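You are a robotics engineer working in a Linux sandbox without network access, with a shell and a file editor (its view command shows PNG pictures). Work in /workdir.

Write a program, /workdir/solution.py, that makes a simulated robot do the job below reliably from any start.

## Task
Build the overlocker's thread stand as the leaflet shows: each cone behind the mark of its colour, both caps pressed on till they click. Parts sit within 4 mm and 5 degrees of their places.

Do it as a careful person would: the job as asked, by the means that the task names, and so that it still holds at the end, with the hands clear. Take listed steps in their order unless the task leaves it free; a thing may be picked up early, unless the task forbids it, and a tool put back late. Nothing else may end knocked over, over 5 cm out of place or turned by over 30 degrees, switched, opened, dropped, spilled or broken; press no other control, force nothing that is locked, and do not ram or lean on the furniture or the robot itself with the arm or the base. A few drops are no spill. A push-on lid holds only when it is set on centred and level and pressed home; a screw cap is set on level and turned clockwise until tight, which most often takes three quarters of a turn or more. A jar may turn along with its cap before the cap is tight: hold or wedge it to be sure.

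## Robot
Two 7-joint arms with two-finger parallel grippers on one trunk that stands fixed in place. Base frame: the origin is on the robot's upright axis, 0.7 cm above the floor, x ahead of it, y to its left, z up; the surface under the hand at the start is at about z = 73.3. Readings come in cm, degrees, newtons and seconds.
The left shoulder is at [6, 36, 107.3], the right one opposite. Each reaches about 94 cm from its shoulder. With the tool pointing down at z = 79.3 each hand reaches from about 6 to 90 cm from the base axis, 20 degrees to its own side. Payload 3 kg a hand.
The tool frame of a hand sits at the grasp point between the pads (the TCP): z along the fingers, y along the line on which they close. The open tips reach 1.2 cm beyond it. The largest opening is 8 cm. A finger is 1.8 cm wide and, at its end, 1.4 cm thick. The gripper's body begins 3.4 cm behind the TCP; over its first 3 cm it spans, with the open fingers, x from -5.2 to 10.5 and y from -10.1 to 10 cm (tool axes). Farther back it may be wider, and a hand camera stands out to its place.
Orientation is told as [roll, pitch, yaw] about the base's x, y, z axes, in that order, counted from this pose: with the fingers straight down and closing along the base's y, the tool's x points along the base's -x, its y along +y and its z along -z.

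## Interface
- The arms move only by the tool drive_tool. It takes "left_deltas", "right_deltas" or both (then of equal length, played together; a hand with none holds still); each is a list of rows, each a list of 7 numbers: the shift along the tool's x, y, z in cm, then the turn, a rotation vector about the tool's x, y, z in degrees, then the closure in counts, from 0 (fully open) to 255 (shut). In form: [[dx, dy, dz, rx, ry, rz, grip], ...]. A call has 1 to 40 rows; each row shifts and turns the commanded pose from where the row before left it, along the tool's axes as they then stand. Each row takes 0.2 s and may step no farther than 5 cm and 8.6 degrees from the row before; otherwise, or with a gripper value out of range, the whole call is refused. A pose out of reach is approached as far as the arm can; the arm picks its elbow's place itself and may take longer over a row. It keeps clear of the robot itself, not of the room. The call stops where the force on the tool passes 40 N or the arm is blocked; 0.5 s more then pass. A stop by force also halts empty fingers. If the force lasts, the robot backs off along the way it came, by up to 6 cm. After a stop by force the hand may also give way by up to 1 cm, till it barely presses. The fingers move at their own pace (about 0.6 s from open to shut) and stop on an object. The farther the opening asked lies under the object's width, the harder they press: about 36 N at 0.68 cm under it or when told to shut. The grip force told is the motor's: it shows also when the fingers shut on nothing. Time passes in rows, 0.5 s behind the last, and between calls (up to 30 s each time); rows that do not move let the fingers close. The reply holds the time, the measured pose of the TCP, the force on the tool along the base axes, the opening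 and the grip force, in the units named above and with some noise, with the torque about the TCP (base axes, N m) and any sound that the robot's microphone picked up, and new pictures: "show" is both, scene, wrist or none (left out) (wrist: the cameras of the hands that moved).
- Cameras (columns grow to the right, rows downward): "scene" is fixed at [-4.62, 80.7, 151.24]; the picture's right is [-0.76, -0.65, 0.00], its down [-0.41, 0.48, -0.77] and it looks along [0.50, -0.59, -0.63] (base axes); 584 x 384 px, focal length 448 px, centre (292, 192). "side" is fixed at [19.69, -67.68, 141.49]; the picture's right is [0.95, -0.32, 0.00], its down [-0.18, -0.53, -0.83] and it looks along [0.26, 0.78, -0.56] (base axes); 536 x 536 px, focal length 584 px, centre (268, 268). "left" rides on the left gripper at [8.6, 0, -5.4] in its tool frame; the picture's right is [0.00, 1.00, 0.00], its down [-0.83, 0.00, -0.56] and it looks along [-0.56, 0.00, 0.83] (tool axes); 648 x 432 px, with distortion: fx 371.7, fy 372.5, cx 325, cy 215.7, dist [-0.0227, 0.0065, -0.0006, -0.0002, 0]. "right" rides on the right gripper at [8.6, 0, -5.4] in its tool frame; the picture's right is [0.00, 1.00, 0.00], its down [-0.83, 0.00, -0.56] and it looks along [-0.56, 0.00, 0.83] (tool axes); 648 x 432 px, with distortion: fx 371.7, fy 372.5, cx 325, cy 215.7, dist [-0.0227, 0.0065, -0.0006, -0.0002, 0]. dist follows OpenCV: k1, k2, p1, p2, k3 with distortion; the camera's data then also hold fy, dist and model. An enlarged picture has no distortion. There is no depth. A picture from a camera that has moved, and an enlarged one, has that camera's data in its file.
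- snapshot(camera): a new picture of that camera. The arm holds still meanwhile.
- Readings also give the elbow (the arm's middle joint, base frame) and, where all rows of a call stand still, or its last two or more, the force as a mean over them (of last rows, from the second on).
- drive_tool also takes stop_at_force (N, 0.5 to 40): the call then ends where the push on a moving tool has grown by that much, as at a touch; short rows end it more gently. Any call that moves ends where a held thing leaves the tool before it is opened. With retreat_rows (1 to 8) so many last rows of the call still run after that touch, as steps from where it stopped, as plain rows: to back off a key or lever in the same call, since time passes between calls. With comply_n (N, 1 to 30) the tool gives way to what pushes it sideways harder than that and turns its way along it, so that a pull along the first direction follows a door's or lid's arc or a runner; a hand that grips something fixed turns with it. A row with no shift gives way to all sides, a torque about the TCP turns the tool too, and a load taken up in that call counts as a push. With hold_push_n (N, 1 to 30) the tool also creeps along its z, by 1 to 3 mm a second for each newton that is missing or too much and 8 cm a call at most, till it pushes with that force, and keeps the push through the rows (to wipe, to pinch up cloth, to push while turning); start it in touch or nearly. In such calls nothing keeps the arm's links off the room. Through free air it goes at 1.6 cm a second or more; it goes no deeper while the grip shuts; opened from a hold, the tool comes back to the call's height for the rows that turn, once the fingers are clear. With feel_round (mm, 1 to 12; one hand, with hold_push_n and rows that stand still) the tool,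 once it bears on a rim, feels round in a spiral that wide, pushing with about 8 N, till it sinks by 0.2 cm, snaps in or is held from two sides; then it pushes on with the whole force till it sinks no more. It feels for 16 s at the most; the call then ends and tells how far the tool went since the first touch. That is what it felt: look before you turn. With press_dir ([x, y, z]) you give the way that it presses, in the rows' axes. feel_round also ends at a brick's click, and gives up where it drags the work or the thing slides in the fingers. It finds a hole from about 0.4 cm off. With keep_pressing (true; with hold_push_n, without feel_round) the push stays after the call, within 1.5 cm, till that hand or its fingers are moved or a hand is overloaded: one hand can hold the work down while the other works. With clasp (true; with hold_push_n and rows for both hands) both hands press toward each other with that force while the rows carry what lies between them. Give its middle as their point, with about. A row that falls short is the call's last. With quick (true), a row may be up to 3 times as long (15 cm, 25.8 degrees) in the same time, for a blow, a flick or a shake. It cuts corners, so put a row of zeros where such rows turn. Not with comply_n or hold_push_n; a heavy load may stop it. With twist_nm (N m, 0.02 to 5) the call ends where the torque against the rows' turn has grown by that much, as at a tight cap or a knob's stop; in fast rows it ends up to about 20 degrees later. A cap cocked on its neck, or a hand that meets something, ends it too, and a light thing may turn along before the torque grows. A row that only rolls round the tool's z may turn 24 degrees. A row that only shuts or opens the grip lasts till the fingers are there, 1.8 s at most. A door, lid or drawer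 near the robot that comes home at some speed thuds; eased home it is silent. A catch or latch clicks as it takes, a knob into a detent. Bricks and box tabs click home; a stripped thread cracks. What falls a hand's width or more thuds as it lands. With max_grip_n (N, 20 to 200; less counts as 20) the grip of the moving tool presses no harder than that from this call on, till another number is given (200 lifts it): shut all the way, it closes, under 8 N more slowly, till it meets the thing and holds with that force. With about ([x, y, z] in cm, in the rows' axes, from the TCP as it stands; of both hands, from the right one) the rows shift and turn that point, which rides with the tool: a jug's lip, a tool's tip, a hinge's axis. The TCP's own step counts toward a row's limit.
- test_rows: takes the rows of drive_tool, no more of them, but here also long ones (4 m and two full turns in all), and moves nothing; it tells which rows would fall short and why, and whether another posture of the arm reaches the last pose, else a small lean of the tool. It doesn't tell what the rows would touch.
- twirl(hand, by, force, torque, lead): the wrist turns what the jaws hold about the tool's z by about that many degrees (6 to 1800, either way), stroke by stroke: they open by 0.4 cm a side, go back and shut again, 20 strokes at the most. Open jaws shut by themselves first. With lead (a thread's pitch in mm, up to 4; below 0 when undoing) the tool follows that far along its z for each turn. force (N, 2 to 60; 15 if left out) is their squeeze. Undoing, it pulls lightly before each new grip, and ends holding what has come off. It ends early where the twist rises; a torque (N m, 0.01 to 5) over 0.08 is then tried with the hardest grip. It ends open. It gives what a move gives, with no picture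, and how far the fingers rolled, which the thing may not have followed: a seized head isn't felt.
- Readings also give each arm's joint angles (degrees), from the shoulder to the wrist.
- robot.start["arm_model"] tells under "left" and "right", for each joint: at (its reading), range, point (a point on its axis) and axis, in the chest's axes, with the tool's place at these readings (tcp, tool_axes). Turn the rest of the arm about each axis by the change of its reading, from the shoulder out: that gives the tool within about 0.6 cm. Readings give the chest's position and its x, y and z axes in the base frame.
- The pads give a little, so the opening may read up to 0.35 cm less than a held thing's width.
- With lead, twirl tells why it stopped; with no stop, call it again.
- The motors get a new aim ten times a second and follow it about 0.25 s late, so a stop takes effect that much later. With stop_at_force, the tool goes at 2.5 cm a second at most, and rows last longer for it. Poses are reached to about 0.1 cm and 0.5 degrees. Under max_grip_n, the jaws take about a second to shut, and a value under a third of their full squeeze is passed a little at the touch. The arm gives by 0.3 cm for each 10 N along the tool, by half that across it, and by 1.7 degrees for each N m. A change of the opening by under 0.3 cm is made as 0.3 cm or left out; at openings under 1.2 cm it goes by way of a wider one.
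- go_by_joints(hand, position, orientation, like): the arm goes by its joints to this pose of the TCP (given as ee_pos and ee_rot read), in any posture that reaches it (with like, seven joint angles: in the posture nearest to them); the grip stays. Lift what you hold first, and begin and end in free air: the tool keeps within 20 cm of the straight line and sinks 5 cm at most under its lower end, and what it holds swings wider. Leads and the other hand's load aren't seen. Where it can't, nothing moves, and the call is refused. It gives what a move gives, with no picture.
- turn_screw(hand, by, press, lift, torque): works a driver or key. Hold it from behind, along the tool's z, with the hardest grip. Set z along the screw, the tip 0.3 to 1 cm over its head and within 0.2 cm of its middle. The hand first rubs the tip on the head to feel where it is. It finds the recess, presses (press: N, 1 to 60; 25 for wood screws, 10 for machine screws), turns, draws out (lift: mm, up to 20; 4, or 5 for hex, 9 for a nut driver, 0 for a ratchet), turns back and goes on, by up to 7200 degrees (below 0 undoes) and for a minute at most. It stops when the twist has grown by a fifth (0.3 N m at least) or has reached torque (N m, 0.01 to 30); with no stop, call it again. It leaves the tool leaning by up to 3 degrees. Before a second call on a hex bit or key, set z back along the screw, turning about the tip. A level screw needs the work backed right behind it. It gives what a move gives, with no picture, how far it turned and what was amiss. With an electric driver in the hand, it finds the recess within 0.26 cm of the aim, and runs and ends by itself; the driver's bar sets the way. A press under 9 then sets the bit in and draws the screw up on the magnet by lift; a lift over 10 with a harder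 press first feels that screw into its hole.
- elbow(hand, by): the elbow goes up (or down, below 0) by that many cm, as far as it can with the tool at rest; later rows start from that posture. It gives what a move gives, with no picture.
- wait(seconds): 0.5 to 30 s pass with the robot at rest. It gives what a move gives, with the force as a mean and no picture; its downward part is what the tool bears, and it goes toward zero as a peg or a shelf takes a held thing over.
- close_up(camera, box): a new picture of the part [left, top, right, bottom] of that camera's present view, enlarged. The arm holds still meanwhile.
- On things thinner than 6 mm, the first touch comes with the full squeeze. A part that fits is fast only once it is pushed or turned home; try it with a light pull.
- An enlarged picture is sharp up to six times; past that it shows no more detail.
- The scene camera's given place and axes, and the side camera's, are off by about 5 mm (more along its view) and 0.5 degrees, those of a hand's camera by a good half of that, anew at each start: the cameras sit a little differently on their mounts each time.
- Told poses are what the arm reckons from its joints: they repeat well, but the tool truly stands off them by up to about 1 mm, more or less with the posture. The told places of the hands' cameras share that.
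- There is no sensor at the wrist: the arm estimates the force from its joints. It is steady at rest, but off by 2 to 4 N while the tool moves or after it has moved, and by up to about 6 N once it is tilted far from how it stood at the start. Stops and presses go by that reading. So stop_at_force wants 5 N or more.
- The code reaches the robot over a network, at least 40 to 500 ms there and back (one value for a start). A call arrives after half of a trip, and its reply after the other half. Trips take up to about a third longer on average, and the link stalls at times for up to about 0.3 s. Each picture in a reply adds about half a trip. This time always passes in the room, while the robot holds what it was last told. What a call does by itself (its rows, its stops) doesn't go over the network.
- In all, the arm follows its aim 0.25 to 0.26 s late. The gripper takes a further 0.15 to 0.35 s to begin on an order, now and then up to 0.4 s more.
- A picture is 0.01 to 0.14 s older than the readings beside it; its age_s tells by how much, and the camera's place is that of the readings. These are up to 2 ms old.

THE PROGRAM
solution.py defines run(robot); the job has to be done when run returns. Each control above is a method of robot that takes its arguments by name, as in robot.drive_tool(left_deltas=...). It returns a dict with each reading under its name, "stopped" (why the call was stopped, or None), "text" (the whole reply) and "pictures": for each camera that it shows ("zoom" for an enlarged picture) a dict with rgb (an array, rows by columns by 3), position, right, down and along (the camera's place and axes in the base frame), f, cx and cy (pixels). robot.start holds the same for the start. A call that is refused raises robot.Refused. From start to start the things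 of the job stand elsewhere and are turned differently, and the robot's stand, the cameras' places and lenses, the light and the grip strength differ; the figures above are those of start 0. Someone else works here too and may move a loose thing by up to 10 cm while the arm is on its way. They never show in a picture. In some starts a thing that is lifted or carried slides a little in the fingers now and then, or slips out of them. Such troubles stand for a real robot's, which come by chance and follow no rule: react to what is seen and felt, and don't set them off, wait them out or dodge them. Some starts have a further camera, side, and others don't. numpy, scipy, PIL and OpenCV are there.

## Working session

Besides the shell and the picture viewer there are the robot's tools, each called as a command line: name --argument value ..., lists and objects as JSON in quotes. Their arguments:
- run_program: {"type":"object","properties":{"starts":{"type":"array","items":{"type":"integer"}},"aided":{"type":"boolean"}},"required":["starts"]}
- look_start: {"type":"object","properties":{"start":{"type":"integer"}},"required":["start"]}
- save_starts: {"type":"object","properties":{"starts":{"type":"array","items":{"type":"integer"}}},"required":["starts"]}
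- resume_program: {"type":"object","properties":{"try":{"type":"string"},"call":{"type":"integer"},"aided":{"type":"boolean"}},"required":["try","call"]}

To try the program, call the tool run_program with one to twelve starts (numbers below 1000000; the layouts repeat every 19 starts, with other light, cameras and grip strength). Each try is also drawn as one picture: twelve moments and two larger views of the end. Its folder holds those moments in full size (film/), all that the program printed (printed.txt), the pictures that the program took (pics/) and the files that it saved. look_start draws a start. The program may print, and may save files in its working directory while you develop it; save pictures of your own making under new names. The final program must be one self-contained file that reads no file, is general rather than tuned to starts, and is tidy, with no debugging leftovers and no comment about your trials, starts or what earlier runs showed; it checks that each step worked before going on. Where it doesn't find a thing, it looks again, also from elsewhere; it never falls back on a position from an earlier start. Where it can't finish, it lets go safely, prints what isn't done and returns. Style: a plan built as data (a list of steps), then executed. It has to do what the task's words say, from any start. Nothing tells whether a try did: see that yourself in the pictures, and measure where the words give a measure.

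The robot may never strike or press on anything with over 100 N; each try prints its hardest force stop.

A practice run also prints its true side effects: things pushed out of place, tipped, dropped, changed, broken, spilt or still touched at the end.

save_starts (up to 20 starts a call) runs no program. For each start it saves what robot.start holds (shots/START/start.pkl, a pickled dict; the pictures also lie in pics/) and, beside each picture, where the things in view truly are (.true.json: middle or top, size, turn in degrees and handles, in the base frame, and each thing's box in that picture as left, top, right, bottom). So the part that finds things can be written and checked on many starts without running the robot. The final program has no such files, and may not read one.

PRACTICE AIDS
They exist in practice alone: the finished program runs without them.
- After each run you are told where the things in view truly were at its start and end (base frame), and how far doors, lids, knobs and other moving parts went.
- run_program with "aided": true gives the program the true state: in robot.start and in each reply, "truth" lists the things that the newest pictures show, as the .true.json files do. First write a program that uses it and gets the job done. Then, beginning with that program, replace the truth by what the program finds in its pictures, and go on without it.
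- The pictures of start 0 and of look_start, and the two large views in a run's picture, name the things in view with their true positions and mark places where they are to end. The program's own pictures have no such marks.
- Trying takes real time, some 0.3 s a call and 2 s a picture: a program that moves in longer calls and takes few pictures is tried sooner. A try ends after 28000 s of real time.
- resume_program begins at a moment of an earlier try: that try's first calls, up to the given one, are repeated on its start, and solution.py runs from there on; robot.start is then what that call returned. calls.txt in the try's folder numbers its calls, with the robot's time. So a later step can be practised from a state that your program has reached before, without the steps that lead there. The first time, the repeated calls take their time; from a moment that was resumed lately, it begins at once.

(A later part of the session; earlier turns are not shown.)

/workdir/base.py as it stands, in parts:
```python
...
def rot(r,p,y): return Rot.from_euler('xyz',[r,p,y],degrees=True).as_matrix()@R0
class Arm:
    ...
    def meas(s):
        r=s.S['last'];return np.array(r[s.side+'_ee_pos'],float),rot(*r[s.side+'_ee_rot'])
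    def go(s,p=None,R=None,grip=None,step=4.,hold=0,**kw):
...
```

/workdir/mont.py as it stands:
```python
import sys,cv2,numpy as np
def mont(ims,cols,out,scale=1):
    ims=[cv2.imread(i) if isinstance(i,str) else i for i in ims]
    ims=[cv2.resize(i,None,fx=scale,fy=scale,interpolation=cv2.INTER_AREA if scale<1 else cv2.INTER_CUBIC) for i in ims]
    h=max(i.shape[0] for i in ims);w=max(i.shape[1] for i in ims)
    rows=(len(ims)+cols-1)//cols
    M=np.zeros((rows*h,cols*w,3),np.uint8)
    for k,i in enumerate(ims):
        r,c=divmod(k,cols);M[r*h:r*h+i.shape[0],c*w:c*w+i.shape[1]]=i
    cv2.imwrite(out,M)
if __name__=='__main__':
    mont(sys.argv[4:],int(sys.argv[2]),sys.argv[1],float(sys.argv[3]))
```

View /workdir/v/a.png

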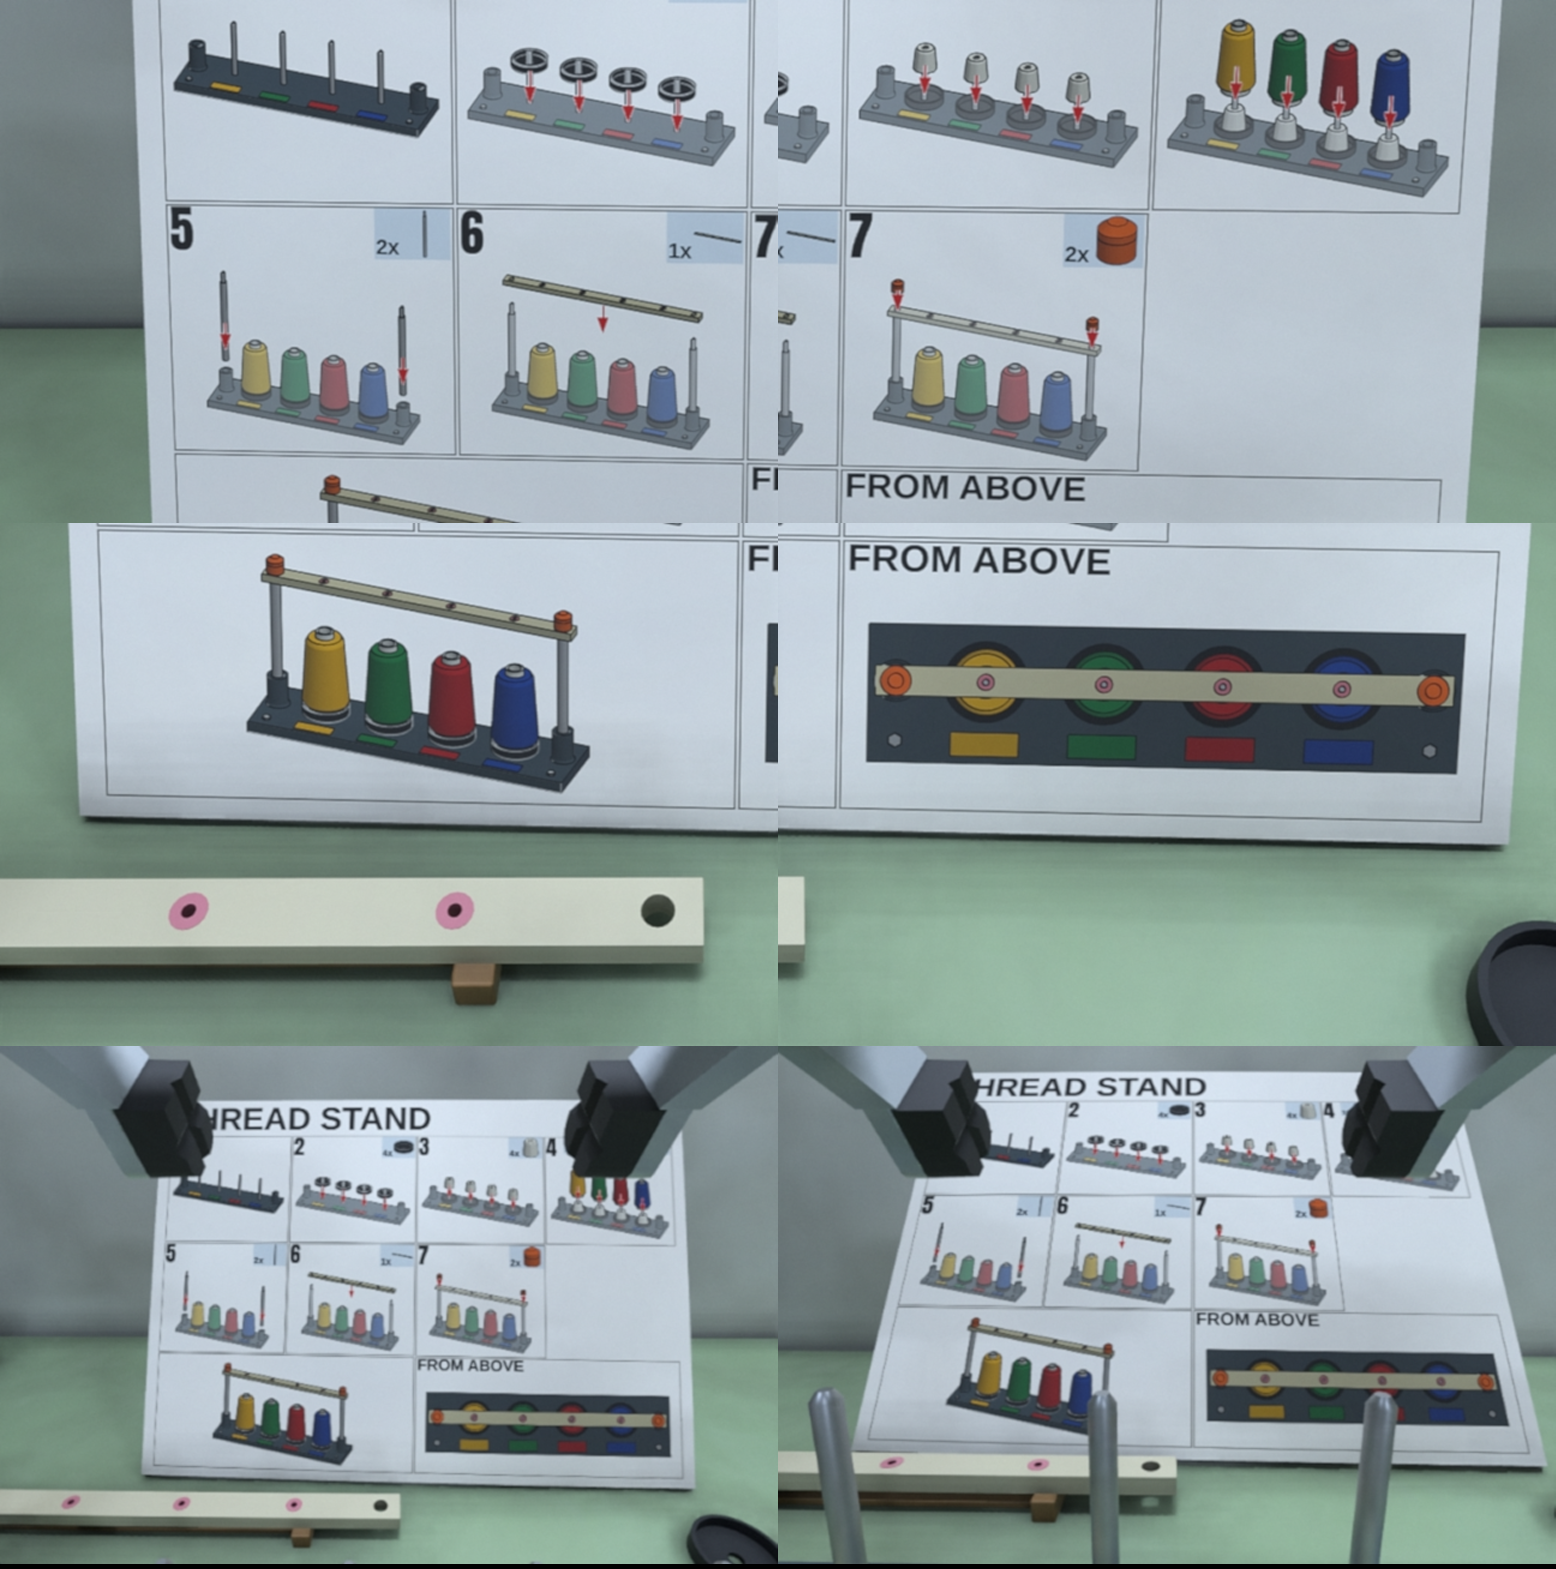

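View /workdir/v/b.png

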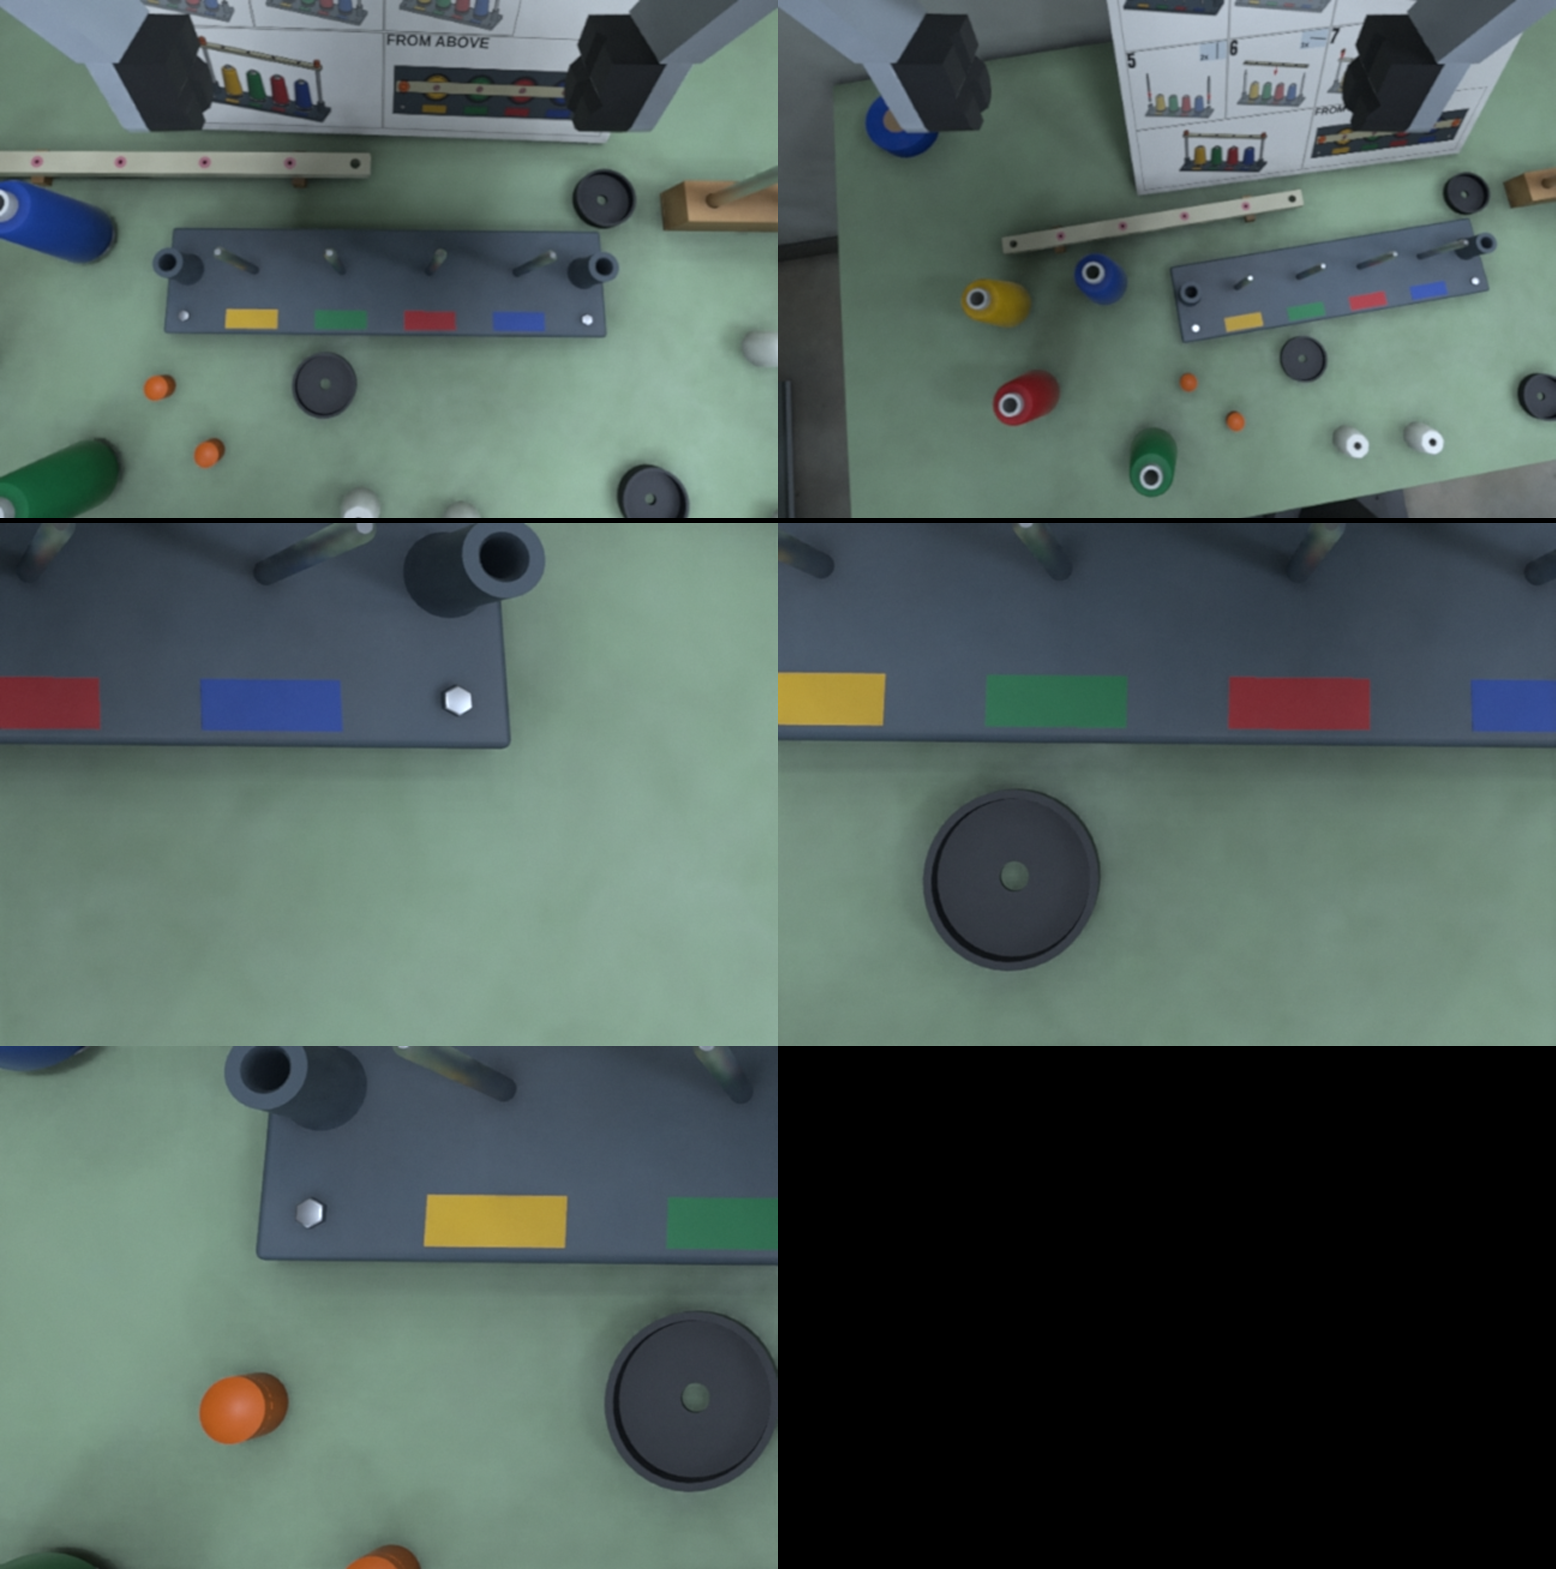

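```bash
cd /workdir; cat >> base.py <<'E'
CAMP=np.array([8.55,0.1,-5.4]);CAMR=np.array([[0,1,0],[-0.8267,0,-0.5626],[-0.5626,0,0.8267]]).T
LOG=[]
def keep(tag,a,r):
    for k,p in r['pictures'].items():
        LOG.append(dict(tag=tag,side=a.side,cam=k,pic=p,read={x:y for x,y in a.S['last'].items() if x not in('pictures','text')}))
def view(a,pt,dist,pitch,yaw,tag='v',roll=0,show=True):
    R=rot(roll,pitch,yaw);along=R@CAMR[:,2]
    p=np.array(pt)-along*dist-R@CAMP
    r=a.go(p,R,hold=2,**({'show':'wrist'} if show else {}));keep(tag,a,r);return r
def zoom(a,pt,half,tag='z'):
    p,R=a.meas();q=(R@CAMR).T@(np.array(pt)-p-R@CAMP)
    u,v=325+372*q[0]/q[2],215.7+372*q[1]/q[2];h=max(36,372*half/q[2])
    box=[int(max(0,u-1.5*h)),int(max(0,v-h)),int(min(648,u+1.5*h)),int(min(432,v+h))]
    try:
        r=a.robot.close_up(camera=a.side,box=box);keep(tag,a,r)
    except a.robot.Refused as e: print('refused',tag,box,e)
def dump(): pickle.dump(LOG,open('log.pkl','wb'))
E
cat base.py > solution.py; cat >> solution.py <<'E'
def run(robot):
    S={'last':robot.start}
    L=Arm(robot,'left',S);R=Arm(robot,'right',S)
    B=[51,19.5,74.5]
    R.go([45,-45,110])
    for d,p,y in [(30,10,10),(30,30,10),(30,10,60),(30,10,100),(30,10,-40),(30,10,-80),(28,-15,10)]:
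        view(L,B,d,p,y,'cal')
    view(L,[52,20,78],26,-35,10,'cal')
    zoom(L,[52.5,23.5,79],5,'pin');zoom(L,[52.5,23.5,82.5],1,'pintip');zoom(L,[50.3,37,76],2.5,'sock')
    L.go([45,30,100],rot(0,0,10))
    view(L,[32.6,18.8,75],24,-15,10,'ad');zoom(L,[32.6,18.8,75],2,'adapter');zoom(L,[41.9,23.6,73.9],2.5,'dish')
    L.go([45,30,100],rot(0,0,10))
    view(L,[42,45,78],28,-35,70,'cone');zoom(L,[50.8,47.4,78.5],6,'cone');zoom(L,[39.1,37.3,74.3],1.5,'cap');zoom(L,[37.8,54.9,78.5],6,'cone')
    L.go([45,40,105],rot(0,0,10))
    view(L,[50.8,47.4,84],18,25,10,'conetop');zoom(L,[50.8,47.4,84],2,'conetop');zoom(L,[55.2,58.8,75.5],2,'railend')
    L.go([45,55,110],rot(0,0,0))
    R.go([45,-10,110])
    for d,p,y in [(32,10,10),(32,30,10),(32,10,60),(32,10,100),(32,10,140),(32,10,-40),(32,-10,10)]:
        view(R,B,d,p,y,'cal')
    view(R,[63.5,-9,86],28,-35,10,'mast');zoom(R,[62.9,-6.1,91],2,'masttip');zoom(R,[63.5,-9,76],4,'block');zoom(R,[51.7,-13.5,74.9],2,'adapter')
    view(R,[63.5,-9,92],18,10,10,'mast');zoom(R,[62.9,-6.1,91],2,'masttip');zoom(R,[63.5,-9,76],4,'block')
    R.go([45,-15,110],rot(0,0,60))
    L.go([45,20,105],rot(0,0,0))
    view(R,[43,20,111],38,-55.7,90,'hand');zoom(R,[43,20,111],8,'hand')
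    L.go([45,20,105],rot(0,0,90));zoom(R,[45,20,111],9,'hand');zoom(R,[45,20,106],3,'hand')
    L.go([45,20,105],rot(0,0,35));zoom(R,[45,20,106],3,'hand')
    dump()
E
```

```text
(no output)
```

run_program --starts '[0]' --aided true

```text
start 0: the program ran to its end; ended at 102 s after 50 calls; force stops 0; side effects: none; picture: runs/003_start0/film.png
truly, at the start (base frame, cm): cone dish middle [41.9, 23.6, 73.9], turned 18.0 degrees; cone adapter middle [32.6, 18.8, 74.9], turned -53.0 degrees; overlock cone middle [48.0, 58.9, 78.5], turned -104.0 degrees; cone dish middle [60.1, -23.8, 73.9], turned -92.0 degrees; cone adapter middle [51.7, -13.5, 74.9], turned 61.0 degrees; overlock cone middle [31.4, 41.3, 78.5], turned -162.0 degrees; cone dish middle [62.5, 1.8, 73.9], turned -158.0 degrees; cone adapter middle [33.0, 10.4, 74.9], turned 169.0 degrees; overlock cone middle [37.8, 54.9, 78.5], turned -104.0 degrees; cone dish middle [37.6, -4.8, 73.9], turned 44.0 degrees; cone adapter middle [37.5, -16.8, 74.9], turned 94.0 degrees; overlock cone middle [50.8, 47.4, 78.5], turned -74.0 degrees; stand mast middle [62.9, -6.1, 83.0], turned -80.0 degrees; stand mast middle [64.0, -12.4, 83.0], turned -80.0 degrees; thread guide rail middle [58.2, 41.6, 75.0], turned -80.0 degrees; mast cap middle [39.1, 37.3, 74.3], turned 128.0 degrees
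truly, at the end (base frame, cm): cone dish middle [41.9, 23.6, 73.9], turned 18.0 degrees; cone adapter middle [32.6, 18.8, 74.9], turned -53.0 degrees; overlock cone middle [48.0, 58.9, 78.5], turned -104.0 degrees; cone dish middle [60.1, -23.8, 73.9], turned -92.0 degrees; cone adapter middle [51.7, -13.5, 74.9], turned 61.0 degrees; overlock cone middle [31.4, 41.3, 78.5], turned -162.0 degrees; cone dish middle [62.5, 1.8, 73.9], turned -158.0 degrees; cone adapter middle [33.0, 10.4, 74.9], turned 169.0 degrees; overlock cone middle [37.8, 54.9, 78.5], turned -104.0 degrees; cone dish middle [37.6, -4.8, 73.9], turned 44.0 degrees; cone adapter middle [37.5, -16.8, 74.9], turned 94.0 degrees; overlock cone middle [50.8, 47.4, 78.5], turned -74.0 degrees; stand mast middle [62.9, -6.1, 83.0], turned -80.0 degrees; stand mast middle [64.0, -12.4, 83.0], turned -80.0 degrees; thread guide rail middle [58.2, 41.6, 75.0], turned -80.0 degrees; mast cap middle [39.1, 37.3, 74.3], turned 128.0 degrees
0.0, 10.1] F [-1.5, 0.0, 0.6] w 8.0 0.1 None 31.2
left aim [24.23 17.22 87.67] got [29.6, 20.26, 90.77] [0.1, -11.1, 10.0] F [-0.4, -2.2, -1.4] w 8.0 0.1 None 34.8
left aim [ 45.  30. 100.] got [44.91, 29.97, 99.9] [-0.2, 0.1, 10.0] F [-2.3, -0.2, -0.1] w 8.0 0.0 None 38.7
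left aim [36.59 29.86 88.41] got [36.62, 29.84, 88.46] [0.2, -35.2, 69.8] F [0.6, -3.7, 0.3] w 8.0 0.1 None 41.7
left aim [ 45.  40. 105.] got [44.93, 40.08, 105.0] [0.0, 0.1, 10.3] F [-2.4, -1.0, -1.9] w 8.0 0.0 None 46.0
left aim [53.36 47.75 93.26] got [53.4, 47.72, 93.33] [-0.2, 24.9, 9.8] F [-2.3, -1.5, 1.0] w 8.0 0.0 None 48.2
left aim [ 45.  55. 110.] got [45.07, 55.01, 110.01] [0.0, 0.1, 0.2] F [-1.2, -2.2, -0.2] w 8.0 0.1 None 52.0
right aim [ 45. -10. 110.] got [44.96, -10.14, 109.98] [0.0, 0.0, 0.0] F [-0.6, -1.2, -0.3] w 8.0 0.0 None 55.4
right aim [45.45 18.42 96.88] got [45.44, 18.53, 96.91] [0.0, 10.1, 10.0] F [-0.3, -0.3, -0.9] w 8.0 0.1 None 58.9
right aim [53.32 19.81 97.46] got [51.83, 19.5, 97.3] [-0.1, 26.3, 10.0] F [-1.8, 1.4, -1.1] w 8.0 0.1 None 60.8
right aim [48.26 14.55 96.88] got [48.32, 14.55, 96.88] [-0.1, 9.8, 60.2] F [0.4, 0.9, 0.2] w 8.0 0.0 None 63.6
right aim [52.08 13.95 96.88] got [52.09, 13.97, 96.88] [0.4, 10.1, 99.8] F [0.2, -0.9, 0.0] w 8.0 0.0 None 66.0
right aim [55.4  15.94 96.88] got [55.41, 15.86, 96.86] [0.1, 10.0, 140.0] F [-1.0, -0.8, -0.6] w 8.0 0.1 None 68.5
right aim [46.6  23.06 96.88] got [46.57, 23.06, 96.9] [0.2, 10.0, -39.8] F [0.0, 0.3, 0.9] w 8.0 0.1 None 74.5
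right aim [38.25 17.15 93.59] got [38.21, 17.22, 93.56] [-0.2, -9.9, 10.0] F [0.9, -1.0, -0.6] w 8.0 0.1 None 77.3
right aim [ 47.68 -11.89  96.41] got [47.53, -11.95, 96.33] [0.3, -35.2, 9.7] F [0.6, -1.9, 0.6] w 8.0 0.1 None 80.2
refused adapter [225, 0, 335, -15] -15 is not a number from 0 to 432
right aim [ 63.61  -9.08 101.61] got [63.67, -9.16, 101.61] [-0.1, 9.9, 9.7] F [-1.3, -1.2, -0.5] w 8.0 0.0 None 84.2
right aim [ 45. -15. 110.] got [44.98, -15.02, 110.02] [-0.1, -0.3, 60.5] F [-0.3, -0.2, -1.0] w 8.0 0.0 None 87.5
left aim [ 45.  20. 105.] got [44.9, 20.12, 104.83] [0.2, -0.1, -0.2] F [-0.6, -0.2, -0.3] w 8.0 0.1 None 90.9
right aim [ 43.1   -8.72 115.06] got [43.14, -8.69, 115.01] [0.3, -55.8, 89.4] F [-0.3, 2.4, -1.4] w 8.0 0.0 None 93.7
left aim [ 45.  20. 105.] got [44.92, 19.89, 105.01] [-0.1, -0.3, 90.0] F [-1.0, -0.7, -0.3] w 8.0 0.1 None 98.3
left aim [ 45.  20. 105.] got [45.03, 20.06, 105.0] [-0.1, 0.0, 34.8] F [-0.3, -2.3, 0.9] w 8.0 0.0 None 101.4
```

```bash
cd /workdir; ls runs/003_start0; python3 -c "
import pickle
from mont import *
L=pickle.load(open('runs/003_start0/log.pkl','rb'))
print([(i,l['tag'],l['cam']) for i,l in enumerate(L)])
z=[l['pic']['rgb'][::-1,::-1,::-1] for l in L if l['cam']=='zoom']
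mont(z[:9],3,'v/a.png',0.9);mont(z[9:],3,'v/b.png',0.9)
"
```

```text
calls.txt
film
film.png
log.pkl
pics
printed.txt
solution.py
[(0, 'cal', 'left'), (1, 'cal', 'left'), (2, 'cal', 'left'), (3, 'cal', 'left'), (4, 'cal', 'left'), (5, 'cal', 'left'), (6, 'cal', 'left'), (7, 'cal', 'left'), (8, 'pin', 'zoom'), (9, 'pintip', 'zoom'), (10, 'sock', 'zoom'), (11, 'ad', 'left'), (12, 'adapter', 'zoom'), (13, 'dish', 'zoom'), (14, 'cone', 'left'), (15, 'cone', 'zoom'), (16, 'cap', 'zoom'), (17, 'cone', 'zoom'), (18, 'conetop', 'left'), (19, 'conetop', 'zoom'), (20, 'railend', 'zoom'), (21, 'cal', 'right'), (22, 'cal', 'right'), (23, 'cal', 'right'), (24, 'cal', 'right'), (25, 'cal', 'right'), (26, 'cal', 'right'), (27, 'cal', 'right'), (28, 'mast', 'right'), (29, 'masttip', 'zoom'), (30, 'block', 'zoom'), (31, 'mast', 'right'), (32, 'masttip', 'zoom'), (33, 'block', 'zoom'), (34, 'hand', 'right'), (35, 'hand', 'zoom'), (36, 'hand', 'zoom'), (37, 'hand', 'zoom'), (38, 'hand', 'zoom')]
```

View /workdir/v/a.png

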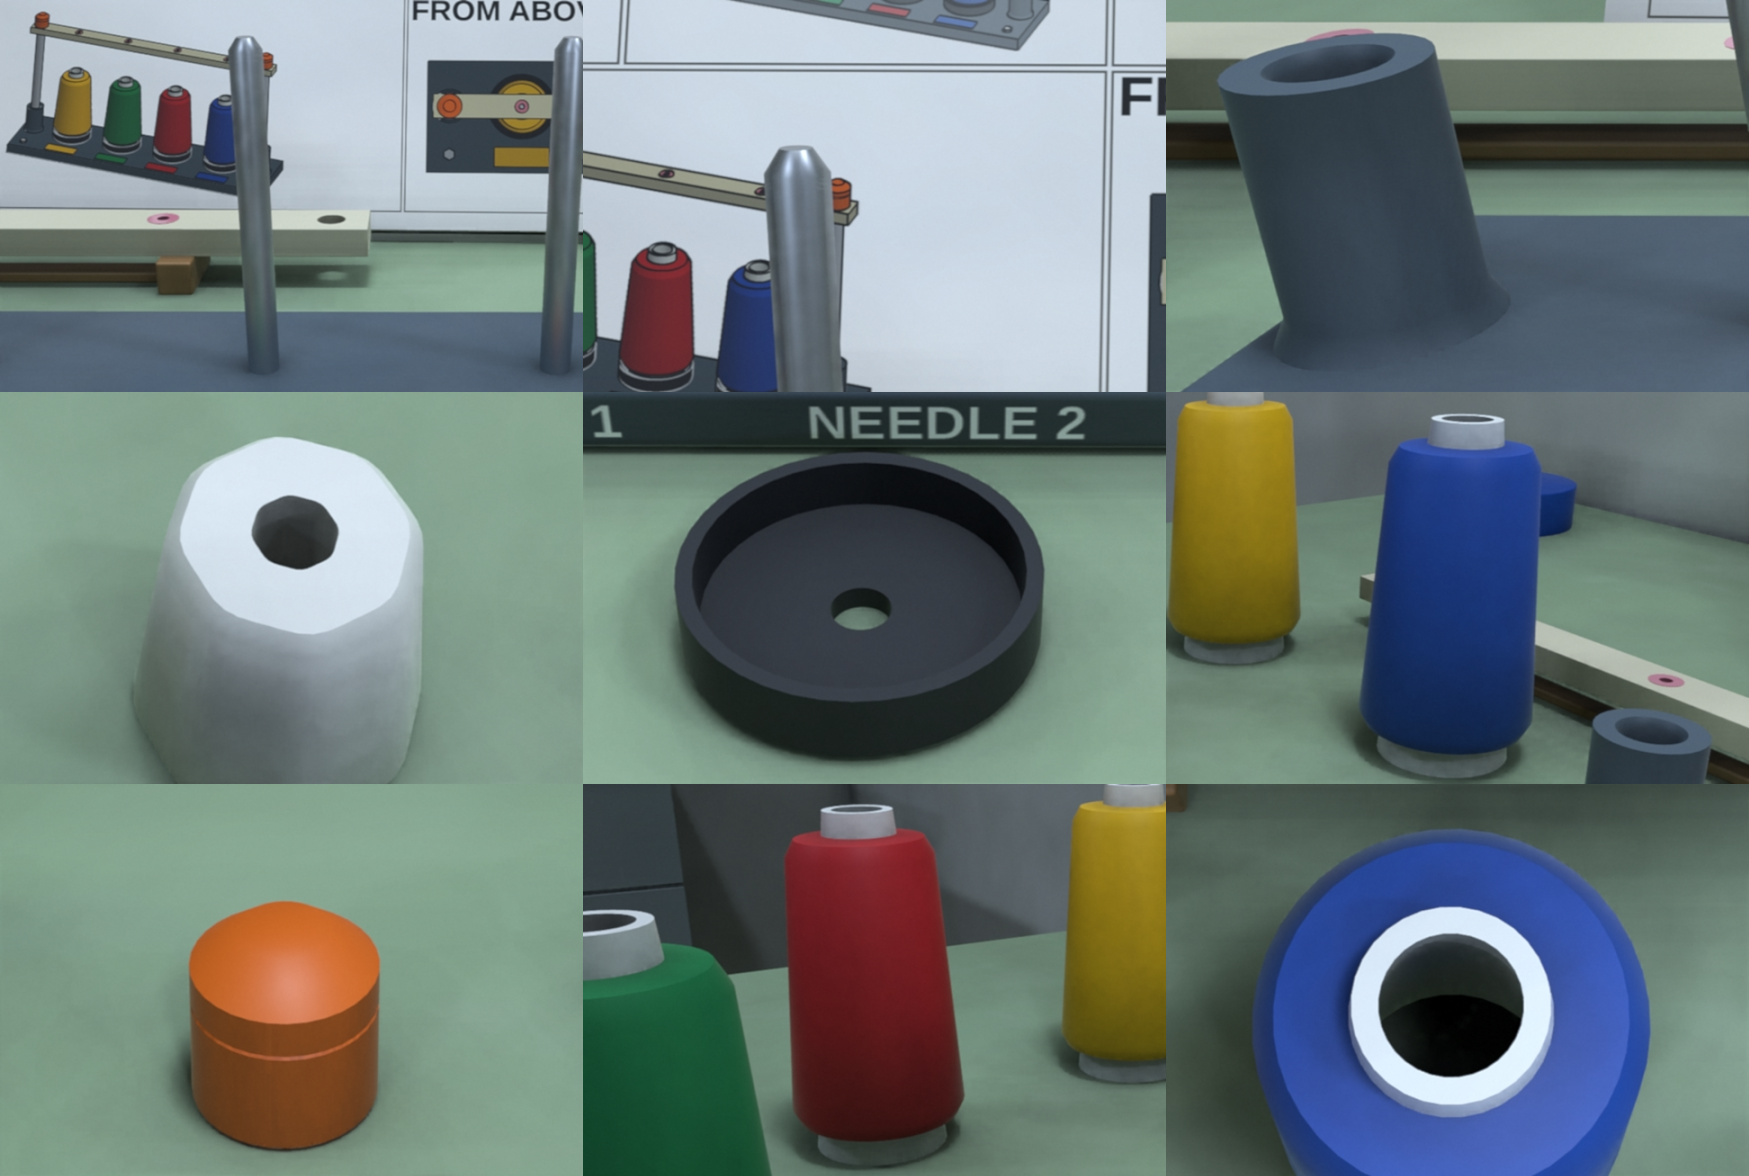

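View /workdir/v/b.png

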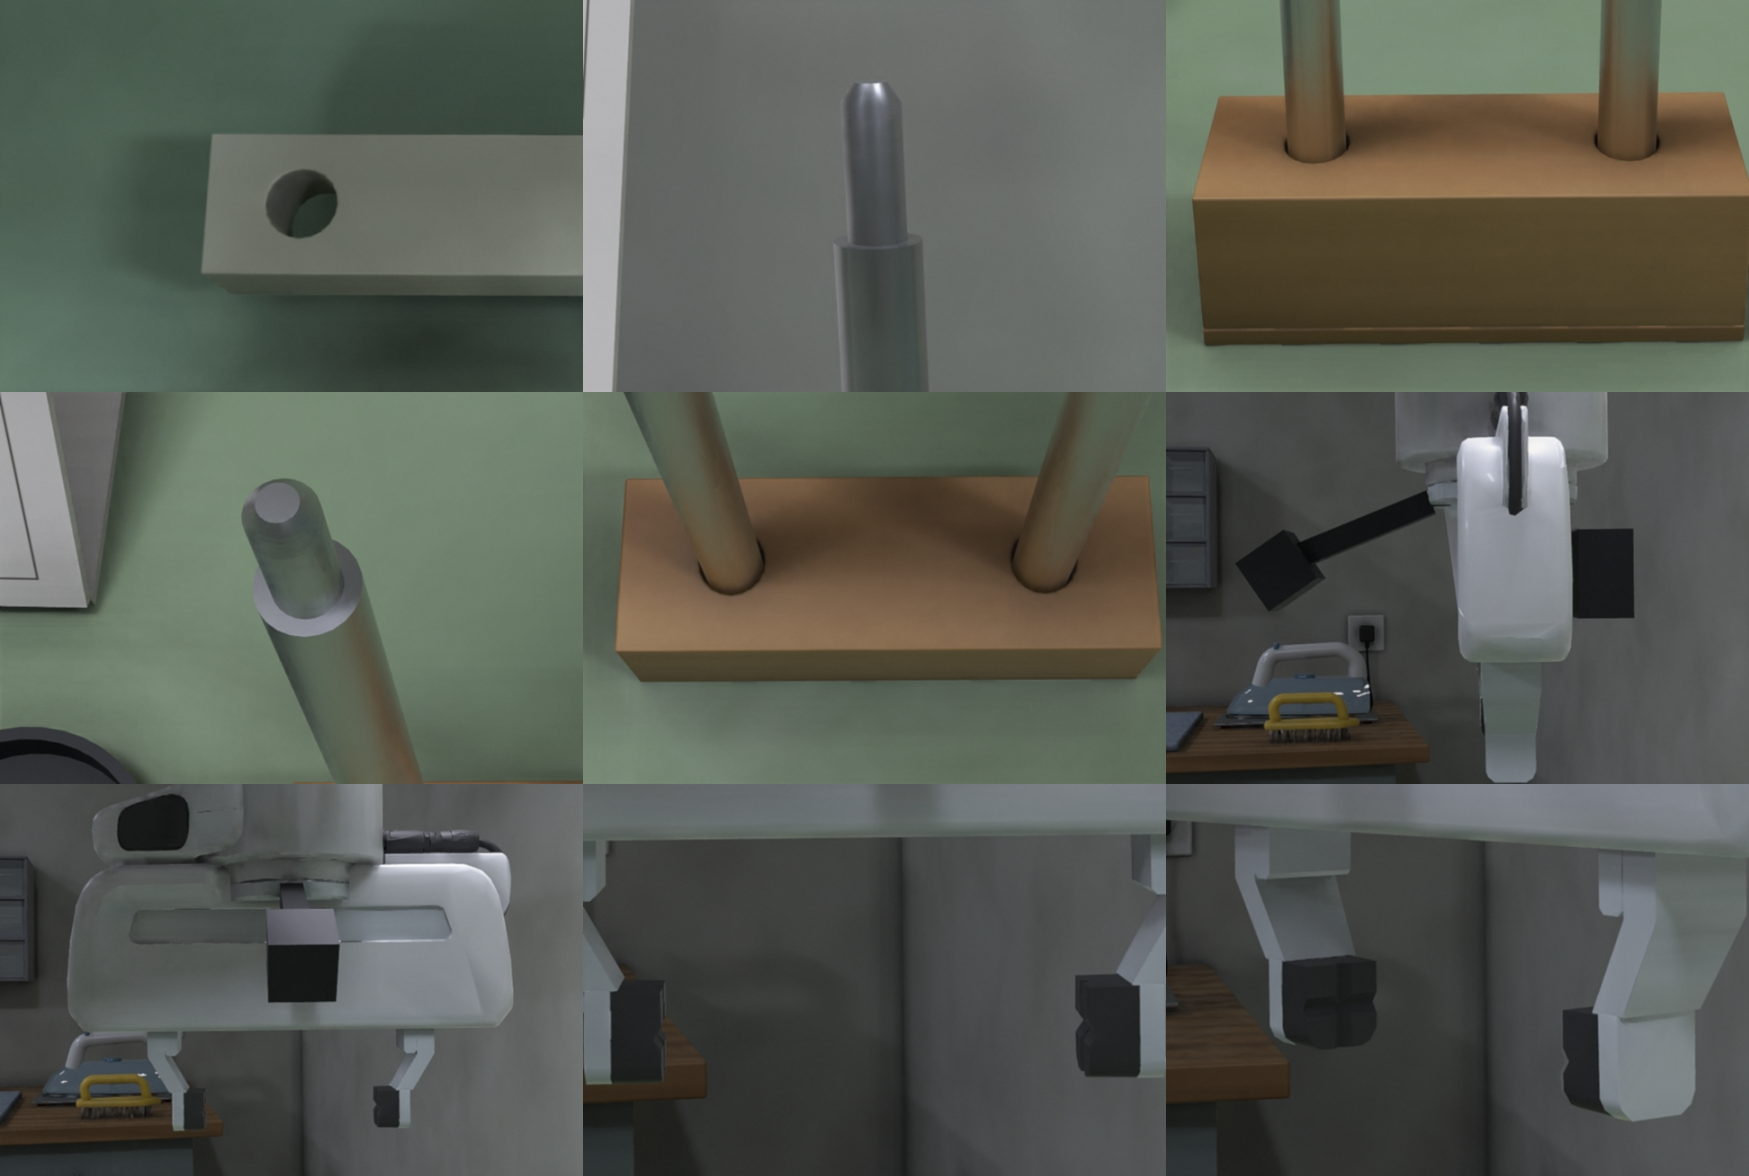

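```bash
cd /workdir; mkdir -p src; cat > src/a_vision.py <<'E'
# ---------------------------------------------------------------- geometry

UP = np.array([0.0, 0.0, 1.0])
TOOL_DOWN = np.diag([-1.0, 1.0, -1.0])


def unit(v):
    return v / np.maximum(norm(v, axis=-1, keepdims=True), 1e-12)


def turn(vector_deg):
    return Rotation.from_rotvec(vector_deg, degrees=True).as_matrix()


def turn_of(matrix):
    return Rotation.from_matrix(matrix).as_rotvec(degrees=True)


def tool_axes(roll, pitch, yaw):
    return Rotation.from_euler("xyz", [roll, pitch, yaw], degrees=True).as_matrix() @ TOOL_DOWN


def angle_between(a, b):
    return float(np.degrees(np.arctan2(norm(np.cross(a, b)), np.dot(a, b))))


def swing(a, b):
    """The shortest turn that takes direction a to direction b."""
    return turn(unit(np.cross(a, b)) * angle_between(a, b))


class Pose:
    """A place p and axes R."""

    def __init__(self, p=(0, 0, 0), R=None):
        self.p = np.array(p, float)
        self.R = np.eye(3) if R is None else np.array(R, float)

    def __call__(self, points):
        return np.asarray(points, float) @ self.R.T + self.p

    def __mul__(self, other):
        return Pose(self(other.p), self.R @ other.R)

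    def inverse(self):
        return Pose(-self.R.T @ self.p, self.R.T)

    def shifted(self, by):
        return Pose(self.p + by, self.R)

    @property
    def axis(self):
        return self.R[:, 2]

    @property
    def heading(self):
        return float(np.degrees(np.arctan2(self.R[1, 0], self.R[0, 0])))


def ring(radius, z, n=48, centre=(0, 0)):
    a = np.arange(n) * 2 * np.pi / n
    return np.c_[centre[0] + radius * np.cos(a), centre[1] + radius * np.sin(a), np.full(n, z)]


def box_corners(low, high):
    return np.array(list(itertools.product(*zip(low, high))), float)


# ---------------------------------------------------------------- pictures

class View:
    """A picture with its camera. mount corrects the told place of that camera."""

    def __init__(self, picture, mount=None):
        self.rgb = np.ascontiguousarray(picture["rgb"], np.float32)
        self.smooth = cv2.GaussianBlur(self.rgb, (0, 0), 0.8)
        axes = np.array([picture["right"], picture["down"], picture["along"]], float).T
        self.told = Pose(picture["position"], Rotation.from_matrix(axes).as_matrix())
        self.pose = self.told * (mount or Pose())
        self.f = np.array([picture["f"], picture.get("fy", picture["f"])], float)
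        self.c = np.array([picture["cx"], picture["cy"]], float) - PIXEL_CENTRE
        self.dist = np.array(picture.get("dist", np.zeros(5)), float)
        self.size = np.array(self.rgb.shape[1::-1])
        self.hidden = np.zeros(self.rgb.shape[:2], np.uint8)

    def distort(self, xy):
        k1, k2, p1, p2, k3 = self.dist
        x, y = xy[..., 0], xy[..., 1]
        r2 = np.minimum(x * x + y * y, 2.0)
        k = 1 + r2 * (k1 + r2 * (k2 + r2 * k3))
        return np.stack([x * k + 2 * p1 * x * y + p2 * (r2 + 2 * x * x),
                         y * k + p1 * (r2 + 2 * y * y) + 2 * p2 * x * y], -1)

    def project(self, points, pose=None):
        pose = pose or self.pose
        q = (np.asarray(points, float) - pose.p) @ pose.R
        return self.distort(np.clip(q[..., :2] / np.maximum(q[..., 2:], 0.05), -9, 9)) * self.f + self.c

    def rays(self, pixels):
        seen = (np.asarray(pixels, float) - self.c) / self.f
        xy = seen.copy()
        for _ in range(8):
            xy += seen - self.distort(xy)
        return unit(np.concatenate([xy, np.ones_like(xy[..., :1])], -1)) @ self.pose.R.T

    def on_level(self, pixels, z):
        rays = self.rays(pixels)
        return self.pose.p + rays * (z - self.pose.p[2]) / np.minimum(rays[..., 2:], -1e-3)

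    def scale(self, point):
        """Pixels per cm at that point."""
        return self.f[0] / max((point - self.pose.p) @ self.pose.axis, 1.0)

    def shows(self, pixels, margin=3):
        inside = np.all((pixels >= margin) & (pixels <= self.size - 1 - margin), -1)
        index = np.clip(np.round(pixels), 0, self.size - 1).astype(int)
        return inside & (self.hidden[index[..., 1], index[..., 0]] == 0)

    def sample(self, pixels, image=None):
        image = self.smooth if image is None else image
        return cv2.remap(image, pixels.astype(np.float32), None, cv2.INTER_LINEAR,
                         borderMode=cv2.BORDER_REPLICATE)
E
cat > cal0.py <<'E'
import itertools,pickle,cv2,numpy as np,sys
from numpy.linalg import norm
from scipy.spatial.transform import Rotation
from scipy.optimize import least_squares
PIXEL_CENTRE=0.5
exec(open('src/a_vision.py').read())
np.set_printoptions(precision=3,suppress=True,linewidth=160)
def edges(v,P,T,reach,pose=None):
    px=v.project(P,pose);t=unit(v.project(P+0.01*T,pose)-px);n=np.c_[t[:,1],-t[:,0]]
    s=np.arange(-reach-1.5,reach+1.51,0.5)
    c=sum(v.sample(px[:,None]+s[None,:,None]*n[:,None]+k*t[:,None]) for k in(-1,0,1))/3
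    g=norm(c[:,4:]-c[:,:-4],axis=2);s=s[2:-2]
    i=1+np.argmax(g[:,1:-1],1);k=np.arange(len(i));a,b,cc=g[k,i-1],g[k,i],g[k,i+1]
    off=s[i]+0.25*np.clip((a-cc)/np.minimum(a-2*b+cc,-1e-6),-1,1)
    ok=v.shows(px)&(b>8)&(b>=a)&(b>=cc)
    return px+off[:,None]*n,n,ok
def rect(cx,cy,w,h,n=10):
    t=np.linspace(-.8,.8,n);o=np.ones(n);z=0*o
    P=np.r_[np.c_[t*w,o*h,z],np.c_[t*w,-o*h,z],np.c_[o*w,t*h,z],np.c_[-o*w,t*h,z]]/2+[cx,cy,0]
    T=np.r_[np.tile([1,0,0],(2*n,1)),np.tile([0,1,0],(2*n,1))]
    return P,T
def circ(r,z,c,n=24):
    P=ring(r,z,n,c);return P,np.cross(UP,P-[*c,z])
L=pickle.load(open('runs/003_start0/log.pkl','rb'))
if __name__=='__main__':
    V=[(l['side'],View(l['pic'])) for l in L if l['tag']=='cal']
    # marks only
    def model(g,full):
        parts=[rect(g[0],(k-1.5)*g[1],g[2],g[3]) for k in range(4)]
        if full:
            for s in(-1,1): parts+=[circ(g[6],g[5],(0,s*g[4])),circ(g[7],g[5],(0,s*g[4]))]
        return np.concatenate([p for p,t in parts]),np.concatenate([t for p,t in parts])
    v=V[0][1]
    hsv=cv2.cvtColor(v.smooth.astype(np.uint8),cv2.COLOR_RGB2HSV)
    n,lab,st,ce=cv2.connectedComponentsWithStats((hsv[...,1]>130).astype(np.uint8))
    for a,c in zip(st,ce):
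        if a[4]>300: print(a,v.on_level(c,74.5),hsv[int(c[1]),int(c[0])])
E
python3 cal0.py
```

```text
[     0      0    648    432 270713] [51.163 19.036 74.5  ] [105  74  90]
[ 536    2   42   34 1123] [34.483 31.964 74.5  ] [  9 147 218]
[582  88  41  30 960] [38.822 37.373 74.5  ] [  9 148 232]
[ 155  169   60   20 1143] [49.871  8.174 74.5  ] [112 169 154]
[ 256  170   57   20 1037] [48.583 15.82  74.5  ] [178 167 122]
[ 356  170   58   21 1098] [47.275 23.43  74.5  ] [ 75 180  88]
[ 455  171   59   20 1071] [45.985 31.015 74.5  ] [ 24 185 194]
[ 617  239   31   61 1261] [51.179 46.864 74.5  ] [110 194  88]
```

```bash
cd /workdir; cat > cal1.py <<'E'
from cal0 import *
V=[(l['side'],View(l['pic'])) for l in L if l['tag']=='cal']
def model(g,full):
    parts=[rect(g[0],(k-1.5)*g[1],g[2],g[3]) for k in range(4)]
    if full:
        for s in(-1,1): parts+=[circ(g[6],g[5],(0,s*g[4]))]
    return np.concatenate([p for p,t in parts]),np.concatenate([t for p,t in parts])
x=np.r_[51.9,20.3,74.6,9.7, -4,7.6,1.6,4.4,17.1,4,0.7,1.2, np.zeros(12),0,0,0,0];x0=x.copy()
def un(x):
    B=Pose(x[:3],turn([0,0,x[3]]));M={s:Pose(x[12+6*i:15+6*i],turn(x[15+6*i:18+6*i])) for i,s in enumerate(('left','right'))}
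    return B,x[4:12],M
f0=V[0][1].f.copy()
def cam(x,s,v,M):
    v.f=f0*(1+x[27]); return (v.told*M[s]).shifted(x[24:27]*(1 if s=='left' else -1))
for it,(reach,full) in enumerate([(9,0),(6,0),(3,0),(2,0),(6,1),(4,1),(3,1),(2,1),(2,1)]):
    B,g,M=un(x);P,T=model(g,full)
    E=[edges(v,B(P),T@B.R.T,reach,cam(x,s,v,M)) for s,v in V]
    def res(x,split=False):
        B,g,M=un(x);P,T=model(g,full)
        r=[(((v.project(B(P),cam(x,s,v,M))-e)*n).sum(1))[ok] for (s,v),(e,n,ok) in zip(V,E)]
        if split: return r
        return np.r_[np.concatenate(r),(x-x0)[4:]*0.1,x[27]*1]
    x=least_squares(res,x,loss='soft_l1',f_scale=0.3).x
    print(it,x[:12],np.median(abs(res(x))))
print(x[12:18],x[18:24],x[24:])
for r in res(x,1): print(len(r),np.round(np.median(abs(r)),2) if len(r) else 0,end=' | ')
pickle.dump(x,open('cal1.pkl','wb'))
E
python3 cal1.py
```

```text
0 [52.058 20.173 74.736  9.734 -3.999  7.593  1.684  4.418 17.1    4.     0.7    1.2  ] 0.20377809699883392
1 [52.07  20.178 74.75   9.723 -4.     7.589  1.662  4.417 17.1    4.     0.7    1.2  ] 0.16705421328707537
2 [52.086 20.184 74.769  9.766 -4.     7.589  1.63   4.417 17.1    4.     0.7    1.2  ] 0.12677970043746473
3 [52.089 20.185 74.751  9.787 -4.     7.588  1.622  4.416 17.1    4.     0.7    1.2  ] 0.11580608207687304
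4 [52.271 20.216 74.75   9.758 -4.209  7.611  1.654  4.428 17.196  3.82   0.699  1.2  ] 0.18097540454142833
5 [52.276 20.216 74.769  9.755 -4.197  7.591  1.632  4.418 17.178  3.771  0.705  1.2  ] 0.14150583979460515
6 [52.278 20.217 74.757  9.756 -4.197  7.596  1.627  4.42  17.19   3.766  0.704  1.2  ] 0.13251696390553563
7 [52.279 20.218 74.752  9.761 -4.2    7.603  1.625  4.424 17.206  3.768  0.705  1.2  ] 0.1280538547090624
8 [52.279 20.218 74.753  9.763 -4.2    7.603  1.625  4.424 17.206  3.768  0.705  1.2  ] 0.12631139487445003
[-0.111  0.104  0.318 -0.151 -0.002 -0.064] [-0.145 -0.348 -0.407 -0.16   0.232  0.375] [ 0.023 -0.001  0.01   0.   ]
208 0.17 | 206 0.33 | 208 0.12 | 177 0.16 | 208 0.13 | 180 0.14 | 207 0.12 | 205 0.19 | 208 0.08 | 208 0.14 | 208 0.1 | 184 0.15 | 196 0.09 | 208 0.09 | 208 0.09 | 
```

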